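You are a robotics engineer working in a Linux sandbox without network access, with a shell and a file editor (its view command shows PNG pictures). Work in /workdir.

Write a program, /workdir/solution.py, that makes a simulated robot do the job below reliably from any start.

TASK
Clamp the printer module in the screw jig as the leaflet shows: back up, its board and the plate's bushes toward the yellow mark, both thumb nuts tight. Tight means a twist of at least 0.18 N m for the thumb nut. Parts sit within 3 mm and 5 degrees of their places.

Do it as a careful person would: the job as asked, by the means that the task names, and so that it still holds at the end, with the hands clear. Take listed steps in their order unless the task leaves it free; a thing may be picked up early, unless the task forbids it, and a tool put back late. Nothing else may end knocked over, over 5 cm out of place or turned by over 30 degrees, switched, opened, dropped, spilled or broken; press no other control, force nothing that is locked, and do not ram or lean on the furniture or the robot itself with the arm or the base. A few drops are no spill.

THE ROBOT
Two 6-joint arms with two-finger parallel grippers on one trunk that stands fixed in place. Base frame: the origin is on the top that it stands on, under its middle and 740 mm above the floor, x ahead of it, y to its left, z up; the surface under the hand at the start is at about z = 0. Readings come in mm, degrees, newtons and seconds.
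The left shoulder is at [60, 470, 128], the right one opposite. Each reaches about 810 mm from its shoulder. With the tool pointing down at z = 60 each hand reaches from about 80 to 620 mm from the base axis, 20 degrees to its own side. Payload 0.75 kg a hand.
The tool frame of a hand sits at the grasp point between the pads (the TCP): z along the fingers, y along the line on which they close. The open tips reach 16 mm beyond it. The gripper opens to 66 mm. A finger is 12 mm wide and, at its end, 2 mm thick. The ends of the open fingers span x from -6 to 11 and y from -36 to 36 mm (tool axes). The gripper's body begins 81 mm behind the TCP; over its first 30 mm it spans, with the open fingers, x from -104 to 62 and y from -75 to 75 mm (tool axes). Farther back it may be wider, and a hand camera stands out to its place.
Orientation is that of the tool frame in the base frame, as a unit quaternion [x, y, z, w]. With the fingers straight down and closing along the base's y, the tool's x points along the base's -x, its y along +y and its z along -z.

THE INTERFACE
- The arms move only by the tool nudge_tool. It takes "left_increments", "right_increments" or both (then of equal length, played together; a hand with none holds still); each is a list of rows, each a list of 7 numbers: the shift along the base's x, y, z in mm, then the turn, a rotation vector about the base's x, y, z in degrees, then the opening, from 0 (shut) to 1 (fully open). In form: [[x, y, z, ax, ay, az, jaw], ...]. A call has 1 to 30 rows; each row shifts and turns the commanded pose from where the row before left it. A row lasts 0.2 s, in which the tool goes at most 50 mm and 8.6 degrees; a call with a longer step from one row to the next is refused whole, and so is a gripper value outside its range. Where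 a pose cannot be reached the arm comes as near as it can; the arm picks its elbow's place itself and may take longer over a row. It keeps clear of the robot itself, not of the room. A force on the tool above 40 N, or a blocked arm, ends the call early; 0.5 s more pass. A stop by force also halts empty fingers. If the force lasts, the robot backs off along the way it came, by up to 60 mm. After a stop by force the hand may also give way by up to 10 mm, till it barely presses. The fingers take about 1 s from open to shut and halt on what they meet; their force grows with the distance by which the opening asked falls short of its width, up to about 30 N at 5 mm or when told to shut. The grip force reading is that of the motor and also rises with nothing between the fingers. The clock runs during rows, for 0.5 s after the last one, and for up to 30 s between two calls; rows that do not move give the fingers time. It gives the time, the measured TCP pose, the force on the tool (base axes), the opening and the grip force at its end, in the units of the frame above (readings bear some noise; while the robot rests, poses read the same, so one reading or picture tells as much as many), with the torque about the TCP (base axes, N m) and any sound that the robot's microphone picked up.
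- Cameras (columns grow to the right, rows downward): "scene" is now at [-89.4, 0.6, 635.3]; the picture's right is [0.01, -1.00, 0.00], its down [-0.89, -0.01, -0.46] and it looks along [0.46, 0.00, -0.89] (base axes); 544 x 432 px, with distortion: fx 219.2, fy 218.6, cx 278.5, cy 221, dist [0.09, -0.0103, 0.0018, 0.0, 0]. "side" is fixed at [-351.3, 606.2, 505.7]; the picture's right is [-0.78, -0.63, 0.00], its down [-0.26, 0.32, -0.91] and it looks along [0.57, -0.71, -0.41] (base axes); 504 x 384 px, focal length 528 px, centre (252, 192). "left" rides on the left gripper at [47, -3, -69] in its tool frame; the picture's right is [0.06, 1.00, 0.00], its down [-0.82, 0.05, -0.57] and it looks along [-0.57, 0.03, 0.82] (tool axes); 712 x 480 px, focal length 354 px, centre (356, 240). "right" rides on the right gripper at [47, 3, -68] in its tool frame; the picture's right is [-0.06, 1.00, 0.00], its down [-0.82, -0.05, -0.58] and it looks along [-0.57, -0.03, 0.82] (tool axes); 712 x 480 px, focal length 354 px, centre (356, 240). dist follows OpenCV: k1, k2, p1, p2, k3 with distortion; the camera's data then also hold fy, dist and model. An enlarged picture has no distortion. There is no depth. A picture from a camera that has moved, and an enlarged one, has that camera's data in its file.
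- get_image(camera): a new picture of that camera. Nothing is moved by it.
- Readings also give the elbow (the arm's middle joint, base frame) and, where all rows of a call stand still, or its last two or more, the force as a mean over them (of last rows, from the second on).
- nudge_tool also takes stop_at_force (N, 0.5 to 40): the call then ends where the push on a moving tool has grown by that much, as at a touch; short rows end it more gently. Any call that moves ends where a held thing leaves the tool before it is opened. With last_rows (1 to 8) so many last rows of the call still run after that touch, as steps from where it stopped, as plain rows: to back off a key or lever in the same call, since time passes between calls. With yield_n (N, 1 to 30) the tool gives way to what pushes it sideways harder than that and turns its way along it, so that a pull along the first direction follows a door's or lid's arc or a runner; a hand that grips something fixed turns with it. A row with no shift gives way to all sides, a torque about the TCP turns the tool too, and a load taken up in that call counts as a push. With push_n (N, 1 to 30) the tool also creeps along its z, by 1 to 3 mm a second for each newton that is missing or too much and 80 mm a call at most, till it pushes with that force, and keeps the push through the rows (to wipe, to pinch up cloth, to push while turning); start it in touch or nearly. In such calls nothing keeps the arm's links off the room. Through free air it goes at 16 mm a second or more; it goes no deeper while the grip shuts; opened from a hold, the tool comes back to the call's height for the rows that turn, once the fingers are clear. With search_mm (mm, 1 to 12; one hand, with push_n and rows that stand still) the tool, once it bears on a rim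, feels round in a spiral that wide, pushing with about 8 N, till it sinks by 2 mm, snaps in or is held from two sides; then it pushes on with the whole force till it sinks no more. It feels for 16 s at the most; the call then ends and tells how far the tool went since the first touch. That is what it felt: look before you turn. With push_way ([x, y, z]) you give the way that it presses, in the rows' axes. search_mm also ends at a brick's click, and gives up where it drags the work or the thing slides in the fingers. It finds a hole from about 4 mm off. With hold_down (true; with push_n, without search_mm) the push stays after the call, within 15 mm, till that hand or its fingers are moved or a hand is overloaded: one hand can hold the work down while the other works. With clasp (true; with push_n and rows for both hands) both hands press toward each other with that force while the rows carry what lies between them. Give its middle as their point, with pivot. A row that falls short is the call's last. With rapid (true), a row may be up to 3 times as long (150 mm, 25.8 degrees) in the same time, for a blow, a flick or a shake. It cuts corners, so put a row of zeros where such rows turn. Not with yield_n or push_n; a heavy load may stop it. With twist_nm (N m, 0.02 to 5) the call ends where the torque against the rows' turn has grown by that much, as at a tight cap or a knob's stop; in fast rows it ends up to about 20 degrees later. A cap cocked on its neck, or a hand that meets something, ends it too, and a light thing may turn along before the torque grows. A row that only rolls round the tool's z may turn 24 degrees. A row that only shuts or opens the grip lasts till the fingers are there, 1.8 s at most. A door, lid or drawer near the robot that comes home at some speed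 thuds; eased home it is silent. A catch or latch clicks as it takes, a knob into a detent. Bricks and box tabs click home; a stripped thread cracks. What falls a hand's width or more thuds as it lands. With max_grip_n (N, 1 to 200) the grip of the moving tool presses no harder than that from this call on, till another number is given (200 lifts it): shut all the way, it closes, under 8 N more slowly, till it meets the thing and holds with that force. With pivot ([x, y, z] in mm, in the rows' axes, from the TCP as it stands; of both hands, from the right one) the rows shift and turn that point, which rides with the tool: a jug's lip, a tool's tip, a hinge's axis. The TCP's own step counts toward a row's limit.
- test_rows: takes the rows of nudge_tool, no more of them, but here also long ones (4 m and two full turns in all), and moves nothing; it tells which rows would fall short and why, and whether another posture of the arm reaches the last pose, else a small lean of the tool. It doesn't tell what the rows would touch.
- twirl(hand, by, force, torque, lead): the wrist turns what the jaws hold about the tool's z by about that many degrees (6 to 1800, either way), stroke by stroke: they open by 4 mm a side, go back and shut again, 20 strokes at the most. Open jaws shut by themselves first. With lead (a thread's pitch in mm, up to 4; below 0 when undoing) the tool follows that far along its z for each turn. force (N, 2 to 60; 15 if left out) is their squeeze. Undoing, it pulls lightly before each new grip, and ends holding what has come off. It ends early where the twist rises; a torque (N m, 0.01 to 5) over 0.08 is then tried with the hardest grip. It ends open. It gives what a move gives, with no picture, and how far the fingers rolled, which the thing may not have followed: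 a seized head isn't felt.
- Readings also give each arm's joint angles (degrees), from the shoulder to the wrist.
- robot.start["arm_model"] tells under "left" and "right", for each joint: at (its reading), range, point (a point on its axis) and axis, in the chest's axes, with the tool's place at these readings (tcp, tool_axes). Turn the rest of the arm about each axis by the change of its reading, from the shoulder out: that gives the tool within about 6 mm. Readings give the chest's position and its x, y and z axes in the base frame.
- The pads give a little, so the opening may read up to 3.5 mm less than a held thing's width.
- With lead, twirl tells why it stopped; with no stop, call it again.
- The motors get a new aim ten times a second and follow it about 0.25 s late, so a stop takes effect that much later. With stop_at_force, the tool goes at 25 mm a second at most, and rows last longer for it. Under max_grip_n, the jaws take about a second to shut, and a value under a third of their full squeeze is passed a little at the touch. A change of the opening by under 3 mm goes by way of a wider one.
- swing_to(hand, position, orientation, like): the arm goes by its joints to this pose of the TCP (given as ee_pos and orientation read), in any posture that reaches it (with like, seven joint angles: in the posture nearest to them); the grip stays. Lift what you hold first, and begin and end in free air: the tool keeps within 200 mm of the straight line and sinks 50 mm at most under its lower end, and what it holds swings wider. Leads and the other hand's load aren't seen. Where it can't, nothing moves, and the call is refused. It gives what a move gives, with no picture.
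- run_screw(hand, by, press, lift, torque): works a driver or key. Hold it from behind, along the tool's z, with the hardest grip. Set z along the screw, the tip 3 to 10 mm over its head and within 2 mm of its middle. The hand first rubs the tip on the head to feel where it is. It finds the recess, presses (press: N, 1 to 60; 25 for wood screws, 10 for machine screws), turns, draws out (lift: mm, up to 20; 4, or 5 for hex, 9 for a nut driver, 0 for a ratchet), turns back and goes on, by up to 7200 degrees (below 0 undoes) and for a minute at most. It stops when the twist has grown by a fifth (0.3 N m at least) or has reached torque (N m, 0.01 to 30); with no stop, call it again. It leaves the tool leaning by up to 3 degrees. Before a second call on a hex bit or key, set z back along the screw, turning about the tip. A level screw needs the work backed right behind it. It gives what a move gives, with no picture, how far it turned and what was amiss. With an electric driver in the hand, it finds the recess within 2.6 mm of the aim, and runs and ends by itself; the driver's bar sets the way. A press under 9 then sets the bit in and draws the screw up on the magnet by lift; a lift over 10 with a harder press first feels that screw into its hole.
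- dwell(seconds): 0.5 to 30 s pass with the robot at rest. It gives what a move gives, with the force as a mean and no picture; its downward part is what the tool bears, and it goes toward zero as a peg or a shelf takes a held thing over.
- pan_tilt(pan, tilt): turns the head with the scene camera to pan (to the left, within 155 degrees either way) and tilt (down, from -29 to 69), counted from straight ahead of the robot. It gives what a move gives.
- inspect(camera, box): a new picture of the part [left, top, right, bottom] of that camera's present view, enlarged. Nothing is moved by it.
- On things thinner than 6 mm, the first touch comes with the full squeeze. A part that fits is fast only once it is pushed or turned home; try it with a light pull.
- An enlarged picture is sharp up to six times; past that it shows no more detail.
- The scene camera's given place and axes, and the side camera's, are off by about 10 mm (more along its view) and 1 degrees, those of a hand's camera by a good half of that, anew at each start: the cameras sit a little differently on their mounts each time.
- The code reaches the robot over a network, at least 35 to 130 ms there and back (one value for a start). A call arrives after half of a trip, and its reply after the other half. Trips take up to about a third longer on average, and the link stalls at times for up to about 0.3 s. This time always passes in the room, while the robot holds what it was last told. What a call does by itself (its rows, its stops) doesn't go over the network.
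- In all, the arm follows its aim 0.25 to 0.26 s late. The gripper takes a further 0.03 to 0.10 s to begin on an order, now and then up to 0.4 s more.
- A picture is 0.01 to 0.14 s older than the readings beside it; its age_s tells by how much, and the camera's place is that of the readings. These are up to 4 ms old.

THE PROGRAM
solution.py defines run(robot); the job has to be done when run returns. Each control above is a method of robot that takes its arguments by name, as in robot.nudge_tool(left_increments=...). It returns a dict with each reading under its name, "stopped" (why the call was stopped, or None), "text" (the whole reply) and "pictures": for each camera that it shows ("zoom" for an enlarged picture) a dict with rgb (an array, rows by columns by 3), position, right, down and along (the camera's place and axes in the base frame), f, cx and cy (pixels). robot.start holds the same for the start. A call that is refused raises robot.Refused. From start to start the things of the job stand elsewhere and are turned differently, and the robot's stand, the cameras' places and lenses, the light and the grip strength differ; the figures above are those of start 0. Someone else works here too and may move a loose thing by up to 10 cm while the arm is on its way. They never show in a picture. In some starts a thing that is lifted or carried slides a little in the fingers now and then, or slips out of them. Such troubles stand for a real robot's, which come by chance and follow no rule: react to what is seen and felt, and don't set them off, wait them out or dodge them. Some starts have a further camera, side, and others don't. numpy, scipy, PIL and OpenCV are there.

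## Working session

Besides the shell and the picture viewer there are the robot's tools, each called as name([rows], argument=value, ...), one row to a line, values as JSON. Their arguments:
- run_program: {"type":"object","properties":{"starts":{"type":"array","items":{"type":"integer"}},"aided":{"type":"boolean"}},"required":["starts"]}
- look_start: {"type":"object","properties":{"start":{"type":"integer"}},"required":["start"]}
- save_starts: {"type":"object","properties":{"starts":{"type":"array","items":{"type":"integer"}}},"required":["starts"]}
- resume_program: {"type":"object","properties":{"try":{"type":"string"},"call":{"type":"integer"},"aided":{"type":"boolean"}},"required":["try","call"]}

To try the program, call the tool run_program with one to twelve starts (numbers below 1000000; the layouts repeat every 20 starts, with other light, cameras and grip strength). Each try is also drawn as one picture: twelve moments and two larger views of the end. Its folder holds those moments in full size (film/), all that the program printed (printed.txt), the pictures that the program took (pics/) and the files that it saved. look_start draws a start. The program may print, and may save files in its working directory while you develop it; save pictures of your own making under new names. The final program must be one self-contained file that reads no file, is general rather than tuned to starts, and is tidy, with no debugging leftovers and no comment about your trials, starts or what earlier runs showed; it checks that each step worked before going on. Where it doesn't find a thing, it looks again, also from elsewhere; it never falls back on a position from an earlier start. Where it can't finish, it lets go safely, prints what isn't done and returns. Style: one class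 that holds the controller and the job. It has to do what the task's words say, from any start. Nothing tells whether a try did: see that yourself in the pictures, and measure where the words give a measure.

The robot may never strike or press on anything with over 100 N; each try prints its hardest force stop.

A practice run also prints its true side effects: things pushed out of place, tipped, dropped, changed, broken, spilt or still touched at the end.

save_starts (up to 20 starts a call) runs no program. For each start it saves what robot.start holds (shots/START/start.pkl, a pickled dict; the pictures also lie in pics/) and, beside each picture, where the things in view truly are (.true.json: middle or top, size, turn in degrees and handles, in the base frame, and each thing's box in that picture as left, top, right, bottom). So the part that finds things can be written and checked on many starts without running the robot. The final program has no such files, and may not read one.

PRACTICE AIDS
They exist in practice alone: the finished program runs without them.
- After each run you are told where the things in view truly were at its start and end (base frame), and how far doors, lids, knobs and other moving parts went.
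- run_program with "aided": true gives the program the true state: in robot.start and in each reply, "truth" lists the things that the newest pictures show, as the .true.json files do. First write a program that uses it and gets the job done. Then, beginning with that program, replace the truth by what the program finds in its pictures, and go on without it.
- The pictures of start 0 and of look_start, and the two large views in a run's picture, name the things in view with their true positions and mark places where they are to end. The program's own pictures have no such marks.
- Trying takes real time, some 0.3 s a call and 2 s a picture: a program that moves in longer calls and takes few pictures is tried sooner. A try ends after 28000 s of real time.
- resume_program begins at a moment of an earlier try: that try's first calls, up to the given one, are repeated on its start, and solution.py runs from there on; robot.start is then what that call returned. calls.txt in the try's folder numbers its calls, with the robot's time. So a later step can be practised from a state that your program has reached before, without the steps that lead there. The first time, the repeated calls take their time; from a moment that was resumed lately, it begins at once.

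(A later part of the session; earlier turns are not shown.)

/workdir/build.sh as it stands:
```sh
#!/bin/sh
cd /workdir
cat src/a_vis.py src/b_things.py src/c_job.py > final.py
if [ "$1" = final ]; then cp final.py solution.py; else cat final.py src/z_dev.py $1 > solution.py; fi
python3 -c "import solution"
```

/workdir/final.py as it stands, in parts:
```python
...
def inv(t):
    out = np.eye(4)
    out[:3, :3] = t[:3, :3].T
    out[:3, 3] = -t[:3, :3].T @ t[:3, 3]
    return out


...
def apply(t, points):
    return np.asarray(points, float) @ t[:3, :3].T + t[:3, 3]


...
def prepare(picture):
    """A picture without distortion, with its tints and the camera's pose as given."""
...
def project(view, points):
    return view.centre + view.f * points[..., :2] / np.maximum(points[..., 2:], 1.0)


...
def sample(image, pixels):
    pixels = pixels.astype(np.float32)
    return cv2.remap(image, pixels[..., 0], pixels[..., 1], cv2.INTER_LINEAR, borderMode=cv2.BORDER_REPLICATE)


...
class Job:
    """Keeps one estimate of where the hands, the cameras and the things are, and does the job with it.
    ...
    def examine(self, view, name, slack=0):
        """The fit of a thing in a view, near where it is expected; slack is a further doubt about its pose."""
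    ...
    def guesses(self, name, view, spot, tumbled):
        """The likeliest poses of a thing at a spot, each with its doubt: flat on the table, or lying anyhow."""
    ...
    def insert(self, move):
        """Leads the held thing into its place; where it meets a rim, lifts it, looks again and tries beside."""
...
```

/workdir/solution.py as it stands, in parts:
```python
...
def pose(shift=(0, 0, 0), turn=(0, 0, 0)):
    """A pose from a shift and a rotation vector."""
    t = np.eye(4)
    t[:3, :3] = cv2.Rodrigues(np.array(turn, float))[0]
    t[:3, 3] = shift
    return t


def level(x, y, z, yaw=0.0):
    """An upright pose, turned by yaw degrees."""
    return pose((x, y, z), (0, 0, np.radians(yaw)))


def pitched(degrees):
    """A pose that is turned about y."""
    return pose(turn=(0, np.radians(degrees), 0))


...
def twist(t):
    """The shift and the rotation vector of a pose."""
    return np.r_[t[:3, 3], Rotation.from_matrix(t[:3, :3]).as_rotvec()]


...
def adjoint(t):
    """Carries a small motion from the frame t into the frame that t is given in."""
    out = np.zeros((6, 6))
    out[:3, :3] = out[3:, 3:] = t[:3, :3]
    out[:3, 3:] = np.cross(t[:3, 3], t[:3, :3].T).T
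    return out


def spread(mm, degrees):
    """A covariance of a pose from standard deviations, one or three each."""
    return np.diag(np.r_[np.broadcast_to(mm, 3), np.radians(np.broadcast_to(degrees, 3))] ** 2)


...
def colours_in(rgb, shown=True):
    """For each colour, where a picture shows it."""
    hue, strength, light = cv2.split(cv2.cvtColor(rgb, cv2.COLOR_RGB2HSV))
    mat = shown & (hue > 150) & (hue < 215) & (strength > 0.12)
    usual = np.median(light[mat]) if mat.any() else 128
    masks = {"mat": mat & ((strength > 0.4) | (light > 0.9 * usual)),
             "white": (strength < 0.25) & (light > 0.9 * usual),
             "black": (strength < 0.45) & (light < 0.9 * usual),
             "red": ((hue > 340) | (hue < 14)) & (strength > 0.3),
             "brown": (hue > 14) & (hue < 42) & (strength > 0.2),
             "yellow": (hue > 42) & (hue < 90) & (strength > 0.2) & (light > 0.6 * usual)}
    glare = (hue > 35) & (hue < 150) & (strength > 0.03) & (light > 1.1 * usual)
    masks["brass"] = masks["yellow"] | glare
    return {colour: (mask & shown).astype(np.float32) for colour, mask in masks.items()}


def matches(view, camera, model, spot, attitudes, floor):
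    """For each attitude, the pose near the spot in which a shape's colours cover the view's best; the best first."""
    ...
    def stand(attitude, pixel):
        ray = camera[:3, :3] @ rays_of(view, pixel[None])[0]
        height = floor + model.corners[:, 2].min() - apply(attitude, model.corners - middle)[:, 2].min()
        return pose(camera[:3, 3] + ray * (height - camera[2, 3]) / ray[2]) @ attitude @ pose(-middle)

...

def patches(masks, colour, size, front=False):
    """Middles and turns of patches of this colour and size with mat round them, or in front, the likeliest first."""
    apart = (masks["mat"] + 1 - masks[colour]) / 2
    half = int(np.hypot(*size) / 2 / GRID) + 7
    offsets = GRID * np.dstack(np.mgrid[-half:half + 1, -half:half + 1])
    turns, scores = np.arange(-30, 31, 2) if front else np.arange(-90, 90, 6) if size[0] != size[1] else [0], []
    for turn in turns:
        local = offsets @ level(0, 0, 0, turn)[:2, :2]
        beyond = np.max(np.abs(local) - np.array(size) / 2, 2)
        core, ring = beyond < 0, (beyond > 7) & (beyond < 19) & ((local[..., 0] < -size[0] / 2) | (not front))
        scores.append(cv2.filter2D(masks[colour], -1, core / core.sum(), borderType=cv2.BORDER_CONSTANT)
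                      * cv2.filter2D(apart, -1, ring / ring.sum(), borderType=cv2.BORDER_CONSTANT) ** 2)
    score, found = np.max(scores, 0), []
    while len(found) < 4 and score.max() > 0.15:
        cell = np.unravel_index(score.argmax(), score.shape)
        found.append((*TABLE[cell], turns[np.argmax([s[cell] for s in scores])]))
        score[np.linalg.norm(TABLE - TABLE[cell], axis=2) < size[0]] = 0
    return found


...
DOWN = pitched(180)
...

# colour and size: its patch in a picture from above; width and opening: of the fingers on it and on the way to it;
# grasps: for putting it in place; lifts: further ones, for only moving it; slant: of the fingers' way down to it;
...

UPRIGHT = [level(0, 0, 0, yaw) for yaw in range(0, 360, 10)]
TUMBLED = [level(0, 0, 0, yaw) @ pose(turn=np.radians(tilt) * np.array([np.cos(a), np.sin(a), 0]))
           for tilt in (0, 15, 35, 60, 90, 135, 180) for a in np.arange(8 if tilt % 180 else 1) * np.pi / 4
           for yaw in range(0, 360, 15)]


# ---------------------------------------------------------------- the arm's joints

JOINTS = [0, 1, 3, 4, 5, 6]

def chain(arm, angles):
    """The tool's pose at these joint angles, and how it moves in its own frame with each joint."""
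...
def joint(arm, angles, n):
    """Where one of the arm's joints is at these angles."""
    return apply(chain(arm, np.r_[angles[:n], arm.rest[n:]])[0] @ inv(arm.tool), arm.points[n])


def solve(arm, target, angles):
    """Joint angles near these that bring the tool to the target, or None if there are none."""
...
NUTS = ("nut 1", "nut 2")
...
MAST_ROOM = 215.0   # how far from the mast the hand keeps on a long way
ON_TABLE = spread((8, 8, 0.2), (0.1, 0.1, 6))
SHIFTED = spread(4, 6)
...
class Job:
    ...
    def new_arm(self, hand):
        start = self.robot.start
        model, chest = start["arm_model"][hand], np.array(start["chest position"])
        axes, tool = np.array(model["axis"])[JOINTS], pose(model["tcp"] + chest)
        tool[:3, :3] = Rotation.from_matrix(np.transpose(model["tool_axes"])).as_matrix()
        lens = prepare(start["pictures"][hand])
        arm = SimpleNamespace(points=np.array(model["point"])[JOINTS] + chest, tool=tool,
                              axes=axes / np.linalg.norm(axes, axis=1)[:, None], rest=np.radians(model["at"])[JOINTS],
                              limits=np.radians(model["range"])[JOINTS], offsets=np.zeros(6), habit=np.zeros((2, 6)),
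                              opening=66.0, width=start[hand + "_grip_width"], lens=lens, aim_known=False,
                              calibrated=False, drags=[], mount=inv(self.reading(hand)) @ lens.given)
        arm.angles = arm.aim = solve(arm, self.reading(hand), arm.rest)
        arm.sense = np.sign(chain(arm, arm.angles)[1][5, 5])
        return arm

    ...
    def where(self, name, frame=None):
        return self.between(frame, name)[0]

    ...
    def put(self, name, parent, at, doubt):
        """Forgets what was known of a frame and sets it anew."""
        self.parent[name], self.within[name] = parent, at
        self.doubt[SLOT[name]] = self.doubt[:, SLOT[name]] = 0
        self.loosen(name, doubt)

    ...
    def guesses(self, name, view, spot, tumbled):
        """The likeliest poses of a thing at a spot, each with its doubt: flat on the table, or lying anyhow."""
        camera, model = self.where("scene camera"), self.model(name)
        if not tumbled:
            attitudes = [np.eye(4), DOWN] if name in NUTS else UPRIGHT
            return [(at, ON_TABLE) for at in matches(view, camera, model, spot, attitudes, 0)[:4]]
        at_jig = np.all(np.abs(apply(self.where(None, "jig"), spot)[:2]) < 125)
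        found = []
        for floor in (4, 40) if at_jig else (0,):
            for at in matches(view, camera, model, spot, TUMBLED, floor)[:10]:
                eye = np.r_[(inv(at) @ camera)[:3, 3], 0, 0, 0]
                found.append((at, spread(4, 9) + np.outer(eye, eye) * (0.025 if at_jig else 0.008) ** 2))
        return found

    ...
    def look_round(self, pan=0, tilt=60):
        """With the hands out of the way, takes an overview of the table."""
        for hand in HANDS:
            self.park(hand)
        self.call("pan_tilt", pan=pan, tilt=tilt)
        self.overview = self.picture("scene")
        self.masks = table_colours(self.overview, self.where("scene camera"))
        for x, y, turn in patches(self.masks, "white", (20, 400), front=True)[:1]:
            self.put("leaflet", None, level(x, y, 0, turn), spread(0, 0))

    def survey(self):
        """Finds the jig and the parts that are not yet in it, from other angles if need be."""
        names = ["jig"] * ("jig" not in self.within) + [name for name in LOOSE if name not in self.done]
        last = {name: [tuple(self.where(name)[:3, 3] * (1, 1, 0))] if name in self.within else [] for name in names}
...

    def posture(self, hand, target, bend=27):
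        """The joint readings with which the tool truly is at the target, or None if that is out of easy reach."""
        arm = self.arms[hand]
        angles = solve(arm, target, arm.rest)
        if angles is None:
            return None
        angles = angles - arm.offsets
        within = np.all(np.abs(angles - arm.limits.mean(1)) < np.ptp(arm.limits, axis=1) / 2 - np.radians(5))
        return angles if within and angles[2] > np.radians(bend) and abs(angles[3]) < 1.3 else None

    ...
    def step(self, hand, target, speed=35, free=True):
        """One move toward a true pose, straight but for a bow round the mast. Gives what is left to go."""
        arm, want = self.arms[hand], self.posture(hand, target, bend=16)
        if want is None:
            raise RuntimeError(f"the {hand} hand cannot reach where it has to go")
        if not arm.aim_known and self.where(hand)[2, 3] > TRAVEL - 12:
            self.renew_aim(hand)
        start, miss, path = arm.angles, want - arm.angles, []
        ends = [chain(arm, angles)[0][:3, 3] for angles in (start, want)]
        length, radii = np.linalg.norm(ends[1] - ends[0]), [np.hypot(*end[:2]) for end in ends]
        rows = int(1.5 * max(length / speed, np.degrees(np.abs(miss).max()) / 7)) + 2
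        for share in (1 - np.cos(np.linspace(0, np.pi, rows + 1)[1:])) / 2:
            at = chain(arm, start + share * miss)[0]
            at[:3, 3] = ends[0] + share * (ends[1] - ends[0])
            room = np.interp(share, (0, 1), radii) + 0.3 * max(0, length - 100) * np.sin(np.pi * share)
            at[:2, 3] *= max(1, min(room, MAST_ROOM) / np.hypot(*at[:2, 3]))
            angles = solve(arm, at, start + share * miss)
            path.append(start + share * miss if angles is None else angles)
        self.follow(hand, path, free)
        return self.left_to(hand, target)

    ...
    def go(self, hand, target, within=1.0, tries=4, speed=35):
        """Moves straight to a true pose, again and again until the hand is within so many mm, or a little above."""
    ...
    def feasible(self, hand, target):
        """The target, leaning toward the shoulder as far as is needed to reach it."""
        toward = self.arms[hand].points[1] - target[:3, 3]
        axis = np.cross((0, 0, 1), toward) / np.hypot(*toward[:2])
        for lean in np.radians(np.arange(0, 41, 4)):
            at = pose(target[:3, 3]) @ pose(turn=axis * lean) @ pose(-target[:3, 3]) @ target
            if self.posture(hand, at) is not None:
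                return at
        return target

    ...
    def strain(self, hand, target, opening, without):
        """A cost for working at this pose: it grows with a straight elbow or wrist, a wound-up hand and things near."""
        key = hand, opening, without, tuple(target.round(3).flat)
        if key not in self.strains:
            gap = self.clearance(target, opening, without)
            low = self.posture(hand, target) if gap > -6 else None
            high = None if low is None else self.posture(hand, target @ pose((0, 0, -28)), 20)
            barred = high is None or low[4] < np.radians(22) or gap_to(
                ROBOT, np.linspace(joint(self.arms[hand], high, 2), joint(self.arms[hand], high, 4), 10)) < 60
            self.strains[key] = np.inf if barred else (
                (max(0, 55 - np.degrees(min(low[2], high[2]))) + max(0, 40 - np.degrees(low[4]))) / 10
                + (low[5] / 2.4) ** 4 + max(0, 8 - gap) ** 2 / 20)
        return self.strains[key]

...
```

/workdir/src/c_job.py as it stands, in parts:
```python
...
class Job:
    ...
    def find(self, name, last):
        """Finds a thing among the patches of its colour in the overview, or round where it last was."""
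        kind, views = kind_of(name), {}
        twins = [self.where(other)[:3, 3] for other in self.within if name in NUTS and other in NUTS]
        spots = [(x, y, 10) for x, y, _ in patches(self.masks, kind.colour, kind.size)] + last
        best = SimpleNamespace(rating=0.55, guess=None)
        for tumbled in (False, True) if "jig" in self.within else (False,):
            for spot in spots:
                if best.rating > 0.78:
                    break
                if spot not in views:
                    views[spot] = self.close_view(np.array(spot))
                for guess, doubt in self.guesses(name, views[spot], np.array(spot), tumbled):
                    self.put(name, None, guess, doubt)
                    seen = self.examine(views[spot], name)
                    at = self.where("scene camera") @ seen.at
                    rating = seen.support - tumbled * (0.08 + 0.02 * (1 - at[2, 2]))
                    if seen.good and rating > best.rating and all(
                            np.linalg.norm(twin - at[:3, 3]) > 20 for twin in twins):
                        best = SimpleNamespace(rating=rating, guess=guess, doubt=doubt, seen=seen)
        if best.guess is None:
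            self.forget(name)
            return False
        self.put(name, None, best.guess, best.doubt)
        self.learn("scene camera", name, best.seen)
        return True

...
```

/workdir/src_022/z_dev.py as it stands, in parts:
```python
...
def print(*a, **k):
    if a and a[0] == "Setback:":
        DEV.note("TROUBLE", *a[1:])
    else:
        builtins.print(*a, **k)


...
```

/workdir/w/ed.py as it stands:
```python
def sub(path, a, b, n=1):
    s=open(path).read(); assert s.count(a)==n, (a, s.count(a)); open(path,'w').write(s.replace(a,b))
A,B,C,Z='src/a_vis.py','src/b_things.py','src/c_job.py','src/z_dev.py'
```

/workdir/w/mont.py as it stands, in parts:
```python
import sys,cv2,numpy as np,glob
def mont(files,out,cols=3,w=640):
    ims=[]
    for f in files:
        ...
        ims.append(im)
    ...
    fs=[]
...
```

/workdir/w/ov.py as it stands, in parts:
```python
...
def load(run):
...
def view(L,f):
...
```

```bash
cd /workdir && cat > w/wall.py <<'E'
import pickle,sys,glob,json
sys.path.insert(0,'/workdir')
import numpy as np
np.set_printoptions(precision=2,suppress=True,linewidth=200)
from final import *
def mat_edge(view, camera, side):
    ys=np.arange(300, 800, 5.)
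    grid = np.array([[(x, side*y, 0) for y in ys] for x in range(220, 480, 5)])
    rgb=sample(view.rgb, project(view, apply(inv(camera), grid)))
    hue,strength,light=cv2.split(cv2.cvtColor(rgb,cv2.COLOR_RGB2HSV))
    blue=(hue>150)&(hue<215)
    usual=np.percentile(strength[blue],90)
    mat=blue&(strength>0.7*usual)
    return int(ys[mat.mean(0)>0.15].max()), round(float(usual),2), round(float(np.median(strength[:,-10:])),2)
res={}
for s in range(100,160):
    st=pickle.load(open(f'shots/{s}/start.pkl','rb'))
    v=prepare(st['pictures']['scene'])
    res.setdefault(s%20,[]).append((mat_edge(v,v.given,-1),mat_edge(v,v.given,1)[0]))
for k,r in res.items(): print(k,r)
E
python3 w/wall.py
```

```text
0 [((595, 0.66, 0.0), 710), ((575, 0.63, 0.0), 795), ((590, 0.58, 0.06), 795)]
1 [((680, 0.56, 0.03), 600), ((705, 0.67, 0.23), 780), ((705, 0.67, 0.22), 795)]
2 [((585, 0.62, 0.0), 775), ((575, 0.64, 0.0), 795), ((600, 0.65, 0.0), 795)]
3 [((570, 0.65, 0.0), 695), ((605, 0.61, 0.11), 660), ((605, 0.62, 0.1), 710)]
4 [((675, 0.62, 0.14), 795), ((690, 0.61, 0.1), 590), ((705, 0.68, 0.23), 600)]
5 [((555, 0.67, 0.0), 685), ((590, 0.64, 0.0), 690), ((545, 0.62, 0.0), 700)]
6 [((620, 0.62, 0.0), 795), ((630, 0.65, 0.12), 785), ((630, 0.67, 0.0), 670)]
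7 [((630, 0.6, 0.0), 665), ((580, 0.56, 0.01), 725), ((595, 0.59, 0.0), 740)]
8 [((650, 0.65, 0.18), 680), ((610, 0.66, 0.2), 540), ((675, 0.65, 0.17), 550)]
9 [((620, 0.62, 0.14), 685), ((575, 0.58, 0.04), 655), ((590, 0.56, 0.03), 680)]
10 [((580, 0.62, 0.08), 690), ((595, 0.64, 0.0), 690), ((600, 0.7, 0.0), 690)]
11 [((580, 0.67, 0.0), 705), ((575, 0.61, 0.0), 700), ((615, 0.59, 0.0), 720)]
12 [((655, 0.67, 0.0), 795), ((620, 0.64, 0.1), 750), ((620, 0.65, 0.0), 795)]
13 [((595, 0.66, 0.0), 795), ((570, 0.64, 0.13), 795), ((575, 0.67, 0.0), 795)]
14 [((675, 0.59, 0.07), 615), ((660, 0.61, 0.11), 565), ((690, 0.58, 0.06), 605)]
15 [((635, 0.63, 0.15), 615), ((650, 0.61, 0.1), 655), ((655, 0.61, 0.11), 655)]
16 [((640, 0.63, 0.15), 565), ((685, 0.65, 0.2), 525), ((610, 0.63, 0.14), 565)]
17 [((640, 0.6, 0.08), 615), ((675, 0.66, 0.19), 660), ((620, 0.6, 0.09), 650)]
18 [((485, 0.62, 0.0), 710), ((530, 0.61, 0.0), 720), ((565, 0.61, 0.0), 725)]
19 [((690, 0.63, 0.14), 790), ((695, 0.63, 0.14), 590), ((690, 0.61, 0.13), 690)]
```

```bash
cd /workdir && cat > w/wall2.py <<'E'
import pickle,sys,glob,json
sys.path.insert(0,'/workdir'); sys.path.insert(0,'w')
import numpy as np
np.set_printoptions(precision=2,suppress=True,linewidth=200)
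from final import *
import solution
def mat_edge(view, camera, side):
    ys=np.arange(300, 800, 5.)
    grid = np.array([[(x, side*y, 0) for y in ys] for x in range(200, 480, 5)])
    rgb=sample(view.rgb, project(view, apply(inv(camera), grid)))
    hue,strength,light=cv2.split(cv2.cvtColor(rgb,cv2.COLOR_RGB2HSV))
    blue=(hue>150)&(hue<215)
    usual=np.percentile(strength[blue],90)
    mat=blue&(strength>0.7*usual)
    return int(ys[mat.mean(0)>0.1].max())
res={}
for d in sorted(glob.glob('runs/01[78]_*')+glob.glob('runs/02*')):
    s=int(d.split('start')[1])
    L=pickle.load(open(d+'/log.pkl','rb'))
    first=sorted(glob.glob(d+'/v*.jpg'))[0]
    j=json.load(open(sorted(glob.glob(d+'/pics/*scene.json'))[1]))
    f=[f for f in L['fits'] if f['camera']=='scene camera']
    st=pickle.load(open('shots/100/start.pkl','rb'))
    rgb=cv2.imread(first)[...,::-1].astype(np.float32)
    v=SimpleNamespace(rgb=rgb,f=j['f'],centre=np.array([j['cx'],j['cy']])-.5)
    c0,c1=inv(f[0]['frames'][None]),inv(f[-1]['frames'][None])
    el=min(e['r']['right_elbow'][1] for e in L['log'] if 'right_elbow' in e['r'])
    res.setdefault(s%20,[]).append((s,mat_edge(v,c0,-1),mat_edge(v,c1,-1),mat_edge(v,c0,1),int(el)))
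for k,r in sorted(res.items()): print(k,r)
E
python3 w/wall2.py; python3 w/mont.py 022_start138 1 800 v00[456].jpg
```

```text
0 [(20, 580, 585, 795, -474), (100, 595, 590, 795, -474), (100, 595, 585, 795, -473), (100, 595, 590, 795, -474), (100, 595, 590, 795, -476)]
1 [(21, 670, 680, 795, -472)]
2 [(22, 615, 585, 700, -473), (42, 595, 585, 795, -471)]
3 [(23, 590, 585, 780, -473), (103, 570, 580, 780, -475), (103, 570, 570, 785, -475), (103, 570, 575, 785, -473), (103, 570, 575, 780, -516)]
4 [(24, 720, 690, 795, -501), (44, 685, 685, 795, -494)]
5 [(45, 600, 590, 685, -475), (105, 560, 585, 695, -476), (105, 560, 585, 690, -472), (105, 560, 580, 695, -472), (105, 560, 580, 695, -473)]
6 [(26, 610, 635, 795, -474), (46, 630, 635, 795, -474), (126, 625, 640, 795, -474), (146, 635, 635, 795, -474)]
7 [(27, 565, 585, 795, -475)]
8 [(28, 630, 635, 705, -476)]
9 [(29, 575, 590, 695, -499)]
10 [(30, 560, 585, 720, -475)]
11 [(31, 595, 585, 695, -473)]
12 [(32, 640, 635, 785, -475), (52, 655, 635, 795, -475), (152, 645, 640, 795, -474)]
13 [(53, 565, 585, 780, -475)]
14 [(34, 700, 690, 795, -560), (114, 675, 685, 795, -562), (114, 675, 670, 795, -473), (114, 675, 680, 795, -475), (114, 675, 675, 795, -473)]
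15 [(35, 630, 635, 795, -487)]
16 [(36, 645, 630, 740, -474), (136, 670, 640, 670, -482)]
17 [(37, 640, 635, 795, -475), (117, 640, 645, 795, -473), (157, 620, 635, 795, -474), (157, 620, 630, 795, -474), (157, 620, 630, 795, -474), (157, 620, 630, 795, -473)]
18 [(38, 585, 580, 730, -475), (138, 615, 585, 730, -476)]
19 [(39, 705, 690, 795, -496), (119, 690, 690, 795, -496), (119, 690, 695, 795, -471), (119, 695, 690, 795, -482), (119, 695, 690, 795, -488)]
```

```bash
cd /workdir && python3 - <<'E'
import sys; sys.path.insert(0,'w')
from ed import *
sub(A,'''    glare = (hue > 35) & (hue < 150) & (strength > 0.03) & (light > 1.1 * usual)
    masks["brass"] = masks["yellow"] | glare
''','''    glare = ((hue > 35) & (hue < 150) & (strength > 0.03) | (strength < 0.1) & (light > 243)) & (light > 1.1 * usual)
    masks["brass"] = masks["yellow"] | glare
''')
sub(A,'''def patches(masks,''','''def mat_edge(view, camera, side):
    """How far to one side the mat is seen to go; beyond that a wall may stand."""
    ys = np.arange(300, 800, 5)
    seen = apply(inv(camera), [[(x, side * y, 0) for y in ys] for x in range(200, 480, 5)])
    hue, strength, _ = cv2.split(cv2.cvtColor(sample(view.rgb, project(view, seen)), cv2.COLOR_RGB2HSV))
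    strength *= (hue > 150) & (hue < 215)
    return ys[np.mean(strength > 0.7 * np.percentile(strength, 92), 0) > 0.1].max(initial=0)


def patches(masks,''')
sub(B,'''# colour and size: its patch''','''UPRIGHT = [level(0, 0, 0, yaw) for yaw in range(0, 360, 10)]
TUMBLED = [level(0, 0, 0, yaw) @ pose(turn=np.radians(tilt) * np.array([np.cos(a), np.sin(a), 0]))
           for tilt in (0, 15, 35, 60, 90, 135, 180) for a in np.arange(8 if tilt % 180 else 1) * np.pi / 4
           for yaw in range(0, 360, 15)]

# colour and size: its patch''')
sub(B,'''
UPRIGHT = [level(0, 0, 0, yaw) for yaw in range(0, 360, 10)]
TUMBLED = [level(0, 0, 0, yaw) @ pose(turn=np.radians(tilt) * np.array([np.cos(a), np.sin(a), 0]))
           for tilt in (0, 15, 35, 60, 90, 135, 180) for a in np.arange(8 if tilt % 180 else 1) * np.pi / 4
           for yaw in range(0, 360, 15)]


# ---------------------------------------------------------------- the arm's joints''','''

# ---------------------------------------------------------------- the arm's joints''')
sub(B,'''UPRIGHT = [level(0, 0, 0, yaw) for yaw in range(0, 360, 10)]
''','''UPRIGHT = [level(0, 0, 0, yaw) for yaw in range(0, 360, 10)]
ON_RIM = [turn @ pitched(90) for turn in UPRIGHT]
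''')
sub(C,'''            attitudes = [np.eye(4), DOWN] if name in NUTS else UPRIGHT
            return [(at, ON_TABLE) for at in matches(view, camera, model, spot, attitudes, 0)[:4]]
''','''            found = [at for attitudes in ([[np.eye(4), DOWN], ON_RIM] if name in NUTS else [UPRIGHT])
                     for at in matches(view, camera, model, spot, attitudes, 0)[:4]]
            turns = [adjoint(pose(turn=twist(at)[3:])) for at in found]
            return [(at, turn.T @ ON_TABLE @ turn) for at, turn in zip(found, turns)]
''')
sub(C,'''each with its doubt: flat on the table, or lying anyhow."""''','''each with its doubt: at rest on the table, or lying anyhow."""''')
sub(C,'''            self.put("leaflet", None, level(x, y, 0, turn), spread(0, 0))
''','''            self.put("leaflet", None, level(x, y, 0, turn), spread(0, 0))
        for arm in self.arms.values() if pan == 0 else ():
            edge = mat_edge(self.overview, self.where("scene camera"), np.sign(arm.points[1, 1]))
            arm.room = max(ELBOW_ROOM, edge - 115)
''')
sub(C,'''ON_TABLE =''','''ELBOW_ROOM = 492.0  # how far to the side an elbow can always go
ON_TABLE =''')
sub(C,'''calibrated=False, drags=[], mount=''','''calibrated=False, drags=[], room=ELBOW_ROOM, mount=''')
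sub(C,'''    def posture(self, hand, target, bend=27):
        """The joint readings with which the tool truly is at the target, or None if that is out of easy reach."""
''','''    def posture(self, hand, target, slack=0):
        """The joint readings with which the tool truly is at the target, or None if that is out of easy reach.

        With slack the elbow may be so many degrees straighter, and so many mm farther out."""
''')
sub(C,'''        if angles is None:
            return None
        angles = angles - arm.offsets
''','''        if angles is None or abs(joint(arm, angles, 2)[1]) > arm.room + slack:
            return None
        angles = angles - arm.offsets
''')
sub(C,"angles[2] > np.radians(bend)","angles[2] > np.radians(27 - slack)")
sub(C,"self.posture(hand, target, bend=16)","self.posture(hand, target, 11)")
sub(C,"self.posture(hand, target @ pose((0, 0, -28)), 20)","self.posture(hand, target @ pose((0, 0, -28)), 7)")
sub(C,'''        """One move toward a true pose, straight but for a bow round the mast. Gives what is left to go."""''',
'''        """One move toward a true pose, straight where the mast and the elbow allow. Gives what is left to go."""''')
sub(C,'''            at = chain(arm, start + share * miss)[0]
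''','''            plain = start + share * miss
            at = chain(arm, plain)[0]
''')
sub(C,'''            angles = solve(arm, at, start + share * miss)
            path.append(start + share * miss if angles is None else angles)
''','''            straight = solve(arm, at, plain)
            blends = () if straight is None else np.linspace(straight, plain, 11)
            path.append(next((angles for angles in blends if abs(joint(arm, angles, 2)[1]) < arm.room + 5), plain))
''')
sub(C,'''        """The target, leaning toward the shoulder as far as is needed to reach it."""''','''        """The target, leaning toward the shoulder or away from it as far as is needed to reach it."""''')
sub(C,"for lean in np.radians(np.arange(0, 41, 4)):","for lean in np.radians(sorted(range(-24, 41, 4), key=abs)):")
E
./build.sh; cat > w/t1.py <<'E'
import sys; sys.path.insert(0,'w'); sys.path.insert(0,'.')
from ov import *
from solution import *
L=load('025_start157')
f0=[f for f in L['fits'] if f['n']==41][0]
import json
print(sorted(os.listdir(L['dir']+'/pics'))[:60])
E
python3 w/t1.py
```

```text
['000_left.json', '000_left.png', '000_right.json', '000_right.png', '000_scene.json', '000_scene.png', '000_side.json', '000_side.png', '007_scene.json', '007_scene.png', '008_zoom.json', '008_zoom.png', '009_zoom.json', '009_zoom.png', '010_zoom.json', '010_zoom.png', '011_zoom.json', '011_zoom.png', '012_zoom.json', '012_zoom.png', '014_zoom.json', '014_zoom.png', '015_zoom.json', '015_zoom.png', '017_left.json', '017_left.png', '019_left.json', '019_left.png', '022_right.json', '022_right.png', '024_right.json', '024_right.png', '028_left.json', '028_left.png', '031_left.json', '031_left.png', '033_left.json', '033_left.png', '043_scene.json', '043_scene.png', '044_zoom.json', '044_zoom.png',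 '045_zoom.json', '045_zoom.png', '046_zoom.json', '046_zoom.png', '047_zoom.json', '047_zoom.png', '048_zoom.json', '048_zoom.png', '049_zoom.json', '049_zoom.png', '050_zoom.json', '050_zoom.png', '052_zoom.json', '052_zoom.png', '053_zoom.json', '053_zoom.png', '059_right.json', '059_right.png']
```

```bash
cd /workdir && cat > w/t1.py <<'E'
import sys; sys.path.insert(0,'w'); sys.path.insert(0,'.')
from final import *
import json,pickle,time
from PIL import Image
np.set_printoptions(precision=2,suppress=True)
def pic(p):
    j=json.load(open(p+'.json')); j['rgb']=np.array(Image.open(p+'.png').convert('RGB')); return j
def test(run,scene,zooms,spots):
    job=Job(SimpleNamespace(start=pickle.load(open('shots/157/start.pkl','rb'))))
    for z,spot in zip(zooms,spots):
        v=prepare(pic(f'runs/{run}/pics/{z:03d}_zoom')); v.camera='scene camera'; job.within['head']=v.given
        t=time.time()
        for g,d in job.guesses('nut 1',v,np.array(spot),False):
            job.put('nut 1',None,g,d); s=job.examine(v,'nut 1'); at=v.given@s.at
            print(z,round(s.support,2),s.count,s.good,at[:3,3],round(np.degrees(np.arccos(min(1,at[2,2])))))
        print(time.time()-t)
test('025_start157',43,[47,49],[(126,-123,10),(84,33,10)])
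import glob
print([f[-12:-4] for f in sorted(glob.glob('runs/025_start100/pics/*png'))][18:34])
E
python3 w/t1.py; grep -n "" runs/025_start100/calls.txt | sed -n 66,82p | cut -c1-150
```

```text
47 0.92 51 True [ 132.59 -122.78  -11.64] 0
47 0.82 48 True [ 133.47 -123.26    7.17] 180
47 0.24 13 False [ 139.71 -124.41   11.48] 90
47 0.3 16 False [ 136.42 -124.45   11.51] 90
47 0.35 19 False [ 139.75 -122.15   12.54] 90
47 0.39 21 False [ 136.04 -126.36   12.38] 90
0.6847164630889893
49 0.86 46 True [89.01 32.35 -9.56] 0
49 0.76 40 True [89.86 32.46  8.64] 180
49 0.25 12 False [92.27 35.56 12.04] 90
49 0.24 11 False [90.65 33.7  13.33] 90
49 0.42 19 False [92.88 37.79 13.77] 90
49 0.24 12 False [99.66 33.53 13.85] 90
0.737607479095459
['033_left', '043_left', '75_scene', '076_zoom', '077_zoom', '078_zoom', '079_zoom', '080_zoom', '081_zoom', '083_zoom', '084_zoom', '085_zoom', '089_left', '96_scene', '097_zoom', '098_zoom']
66:66 107.2 s inspect
67:67 107.5 s inspect
68:68 107.8 s inspect
69:69 108.1 s inspect
70:70 108.4 s inspect
71:71 139.2 s swing_to
72:72 143.5 s nudge_tool
73:73 143.6 s get_image
74:74 144.8 s nudge_tool
75:75 145.8 s nudge_tool
76:76 146.7 s swing_to
77:77 151.0 s nudge_tool
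78:78 152.1 s pan_tilt
79:79 152.2 s get_image
80:80 154.0 s inspect
81:81 155.0 s inspect
82:82 156.7 s inspect
```

```bash
cd /workdir && python3 - <<'E'
import sys; sys.path.insert(0,'w')
from ed import *
sub(C,"if seen.good and rating > best.rating and all(","if seen.good and seen.count > 24 and rating > best.rating and all(")
E
./build.sh; sed -i '/^test(/,$d' w/t1.py; cat >> w/t1.py <<'E'
test('025_start100',43,[79,80,81],[(126,-106,10),(136,12,10),(136,12,10)])
E
python3 w/t1.py; python3 w/mont.py 025_start100 4 380 78 79 80 81
```

```text
79 0.95 54 True [ 129.65 -109.67   -4.81] 0
79 0.74 45 True [ 130.35 -110.02   14.48] 180
79 0.37 21 False [ 138.61 -112.13   14.89] 90
79 0.38 22 False [ 135.88 -113.68   14.45] 90
79 0.39 21 False [ 138.61 -110.1    13.79] 90
79 0.37 20 False [ 135.31 -115.56   13.48] 90
0.7621381282806396
80 0.33 18 False [140.79  13.2   -2.03] 0
80 0.32 19 False [148.26  18.36  15.01] 180
80 0.97 49 True [135.4    8.9   13.66] 90
80 1.0 49 True [134.2    9.22  15.85] 90
80 0.75 38 True [149.85  23.66  15.76] 90
80 0.77 37 True [149.87  23.98  14.93] 90
0.7549545764923096
81 0.32 17 False [142.16  15.    -0.52] 0
81 0.3 18 False [147.74  18.23  16.34] 180
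81 0.98 48 True [135.22   8.92  14.23] 90
81 1.0 49 True [134.38   9.22  15.48] 90
81 0.84 39 True [149.45  23.7   17.25] 90
81 0.79 38 True [149.18  24.01  16.1 ] 90
0.7670531272888184
```

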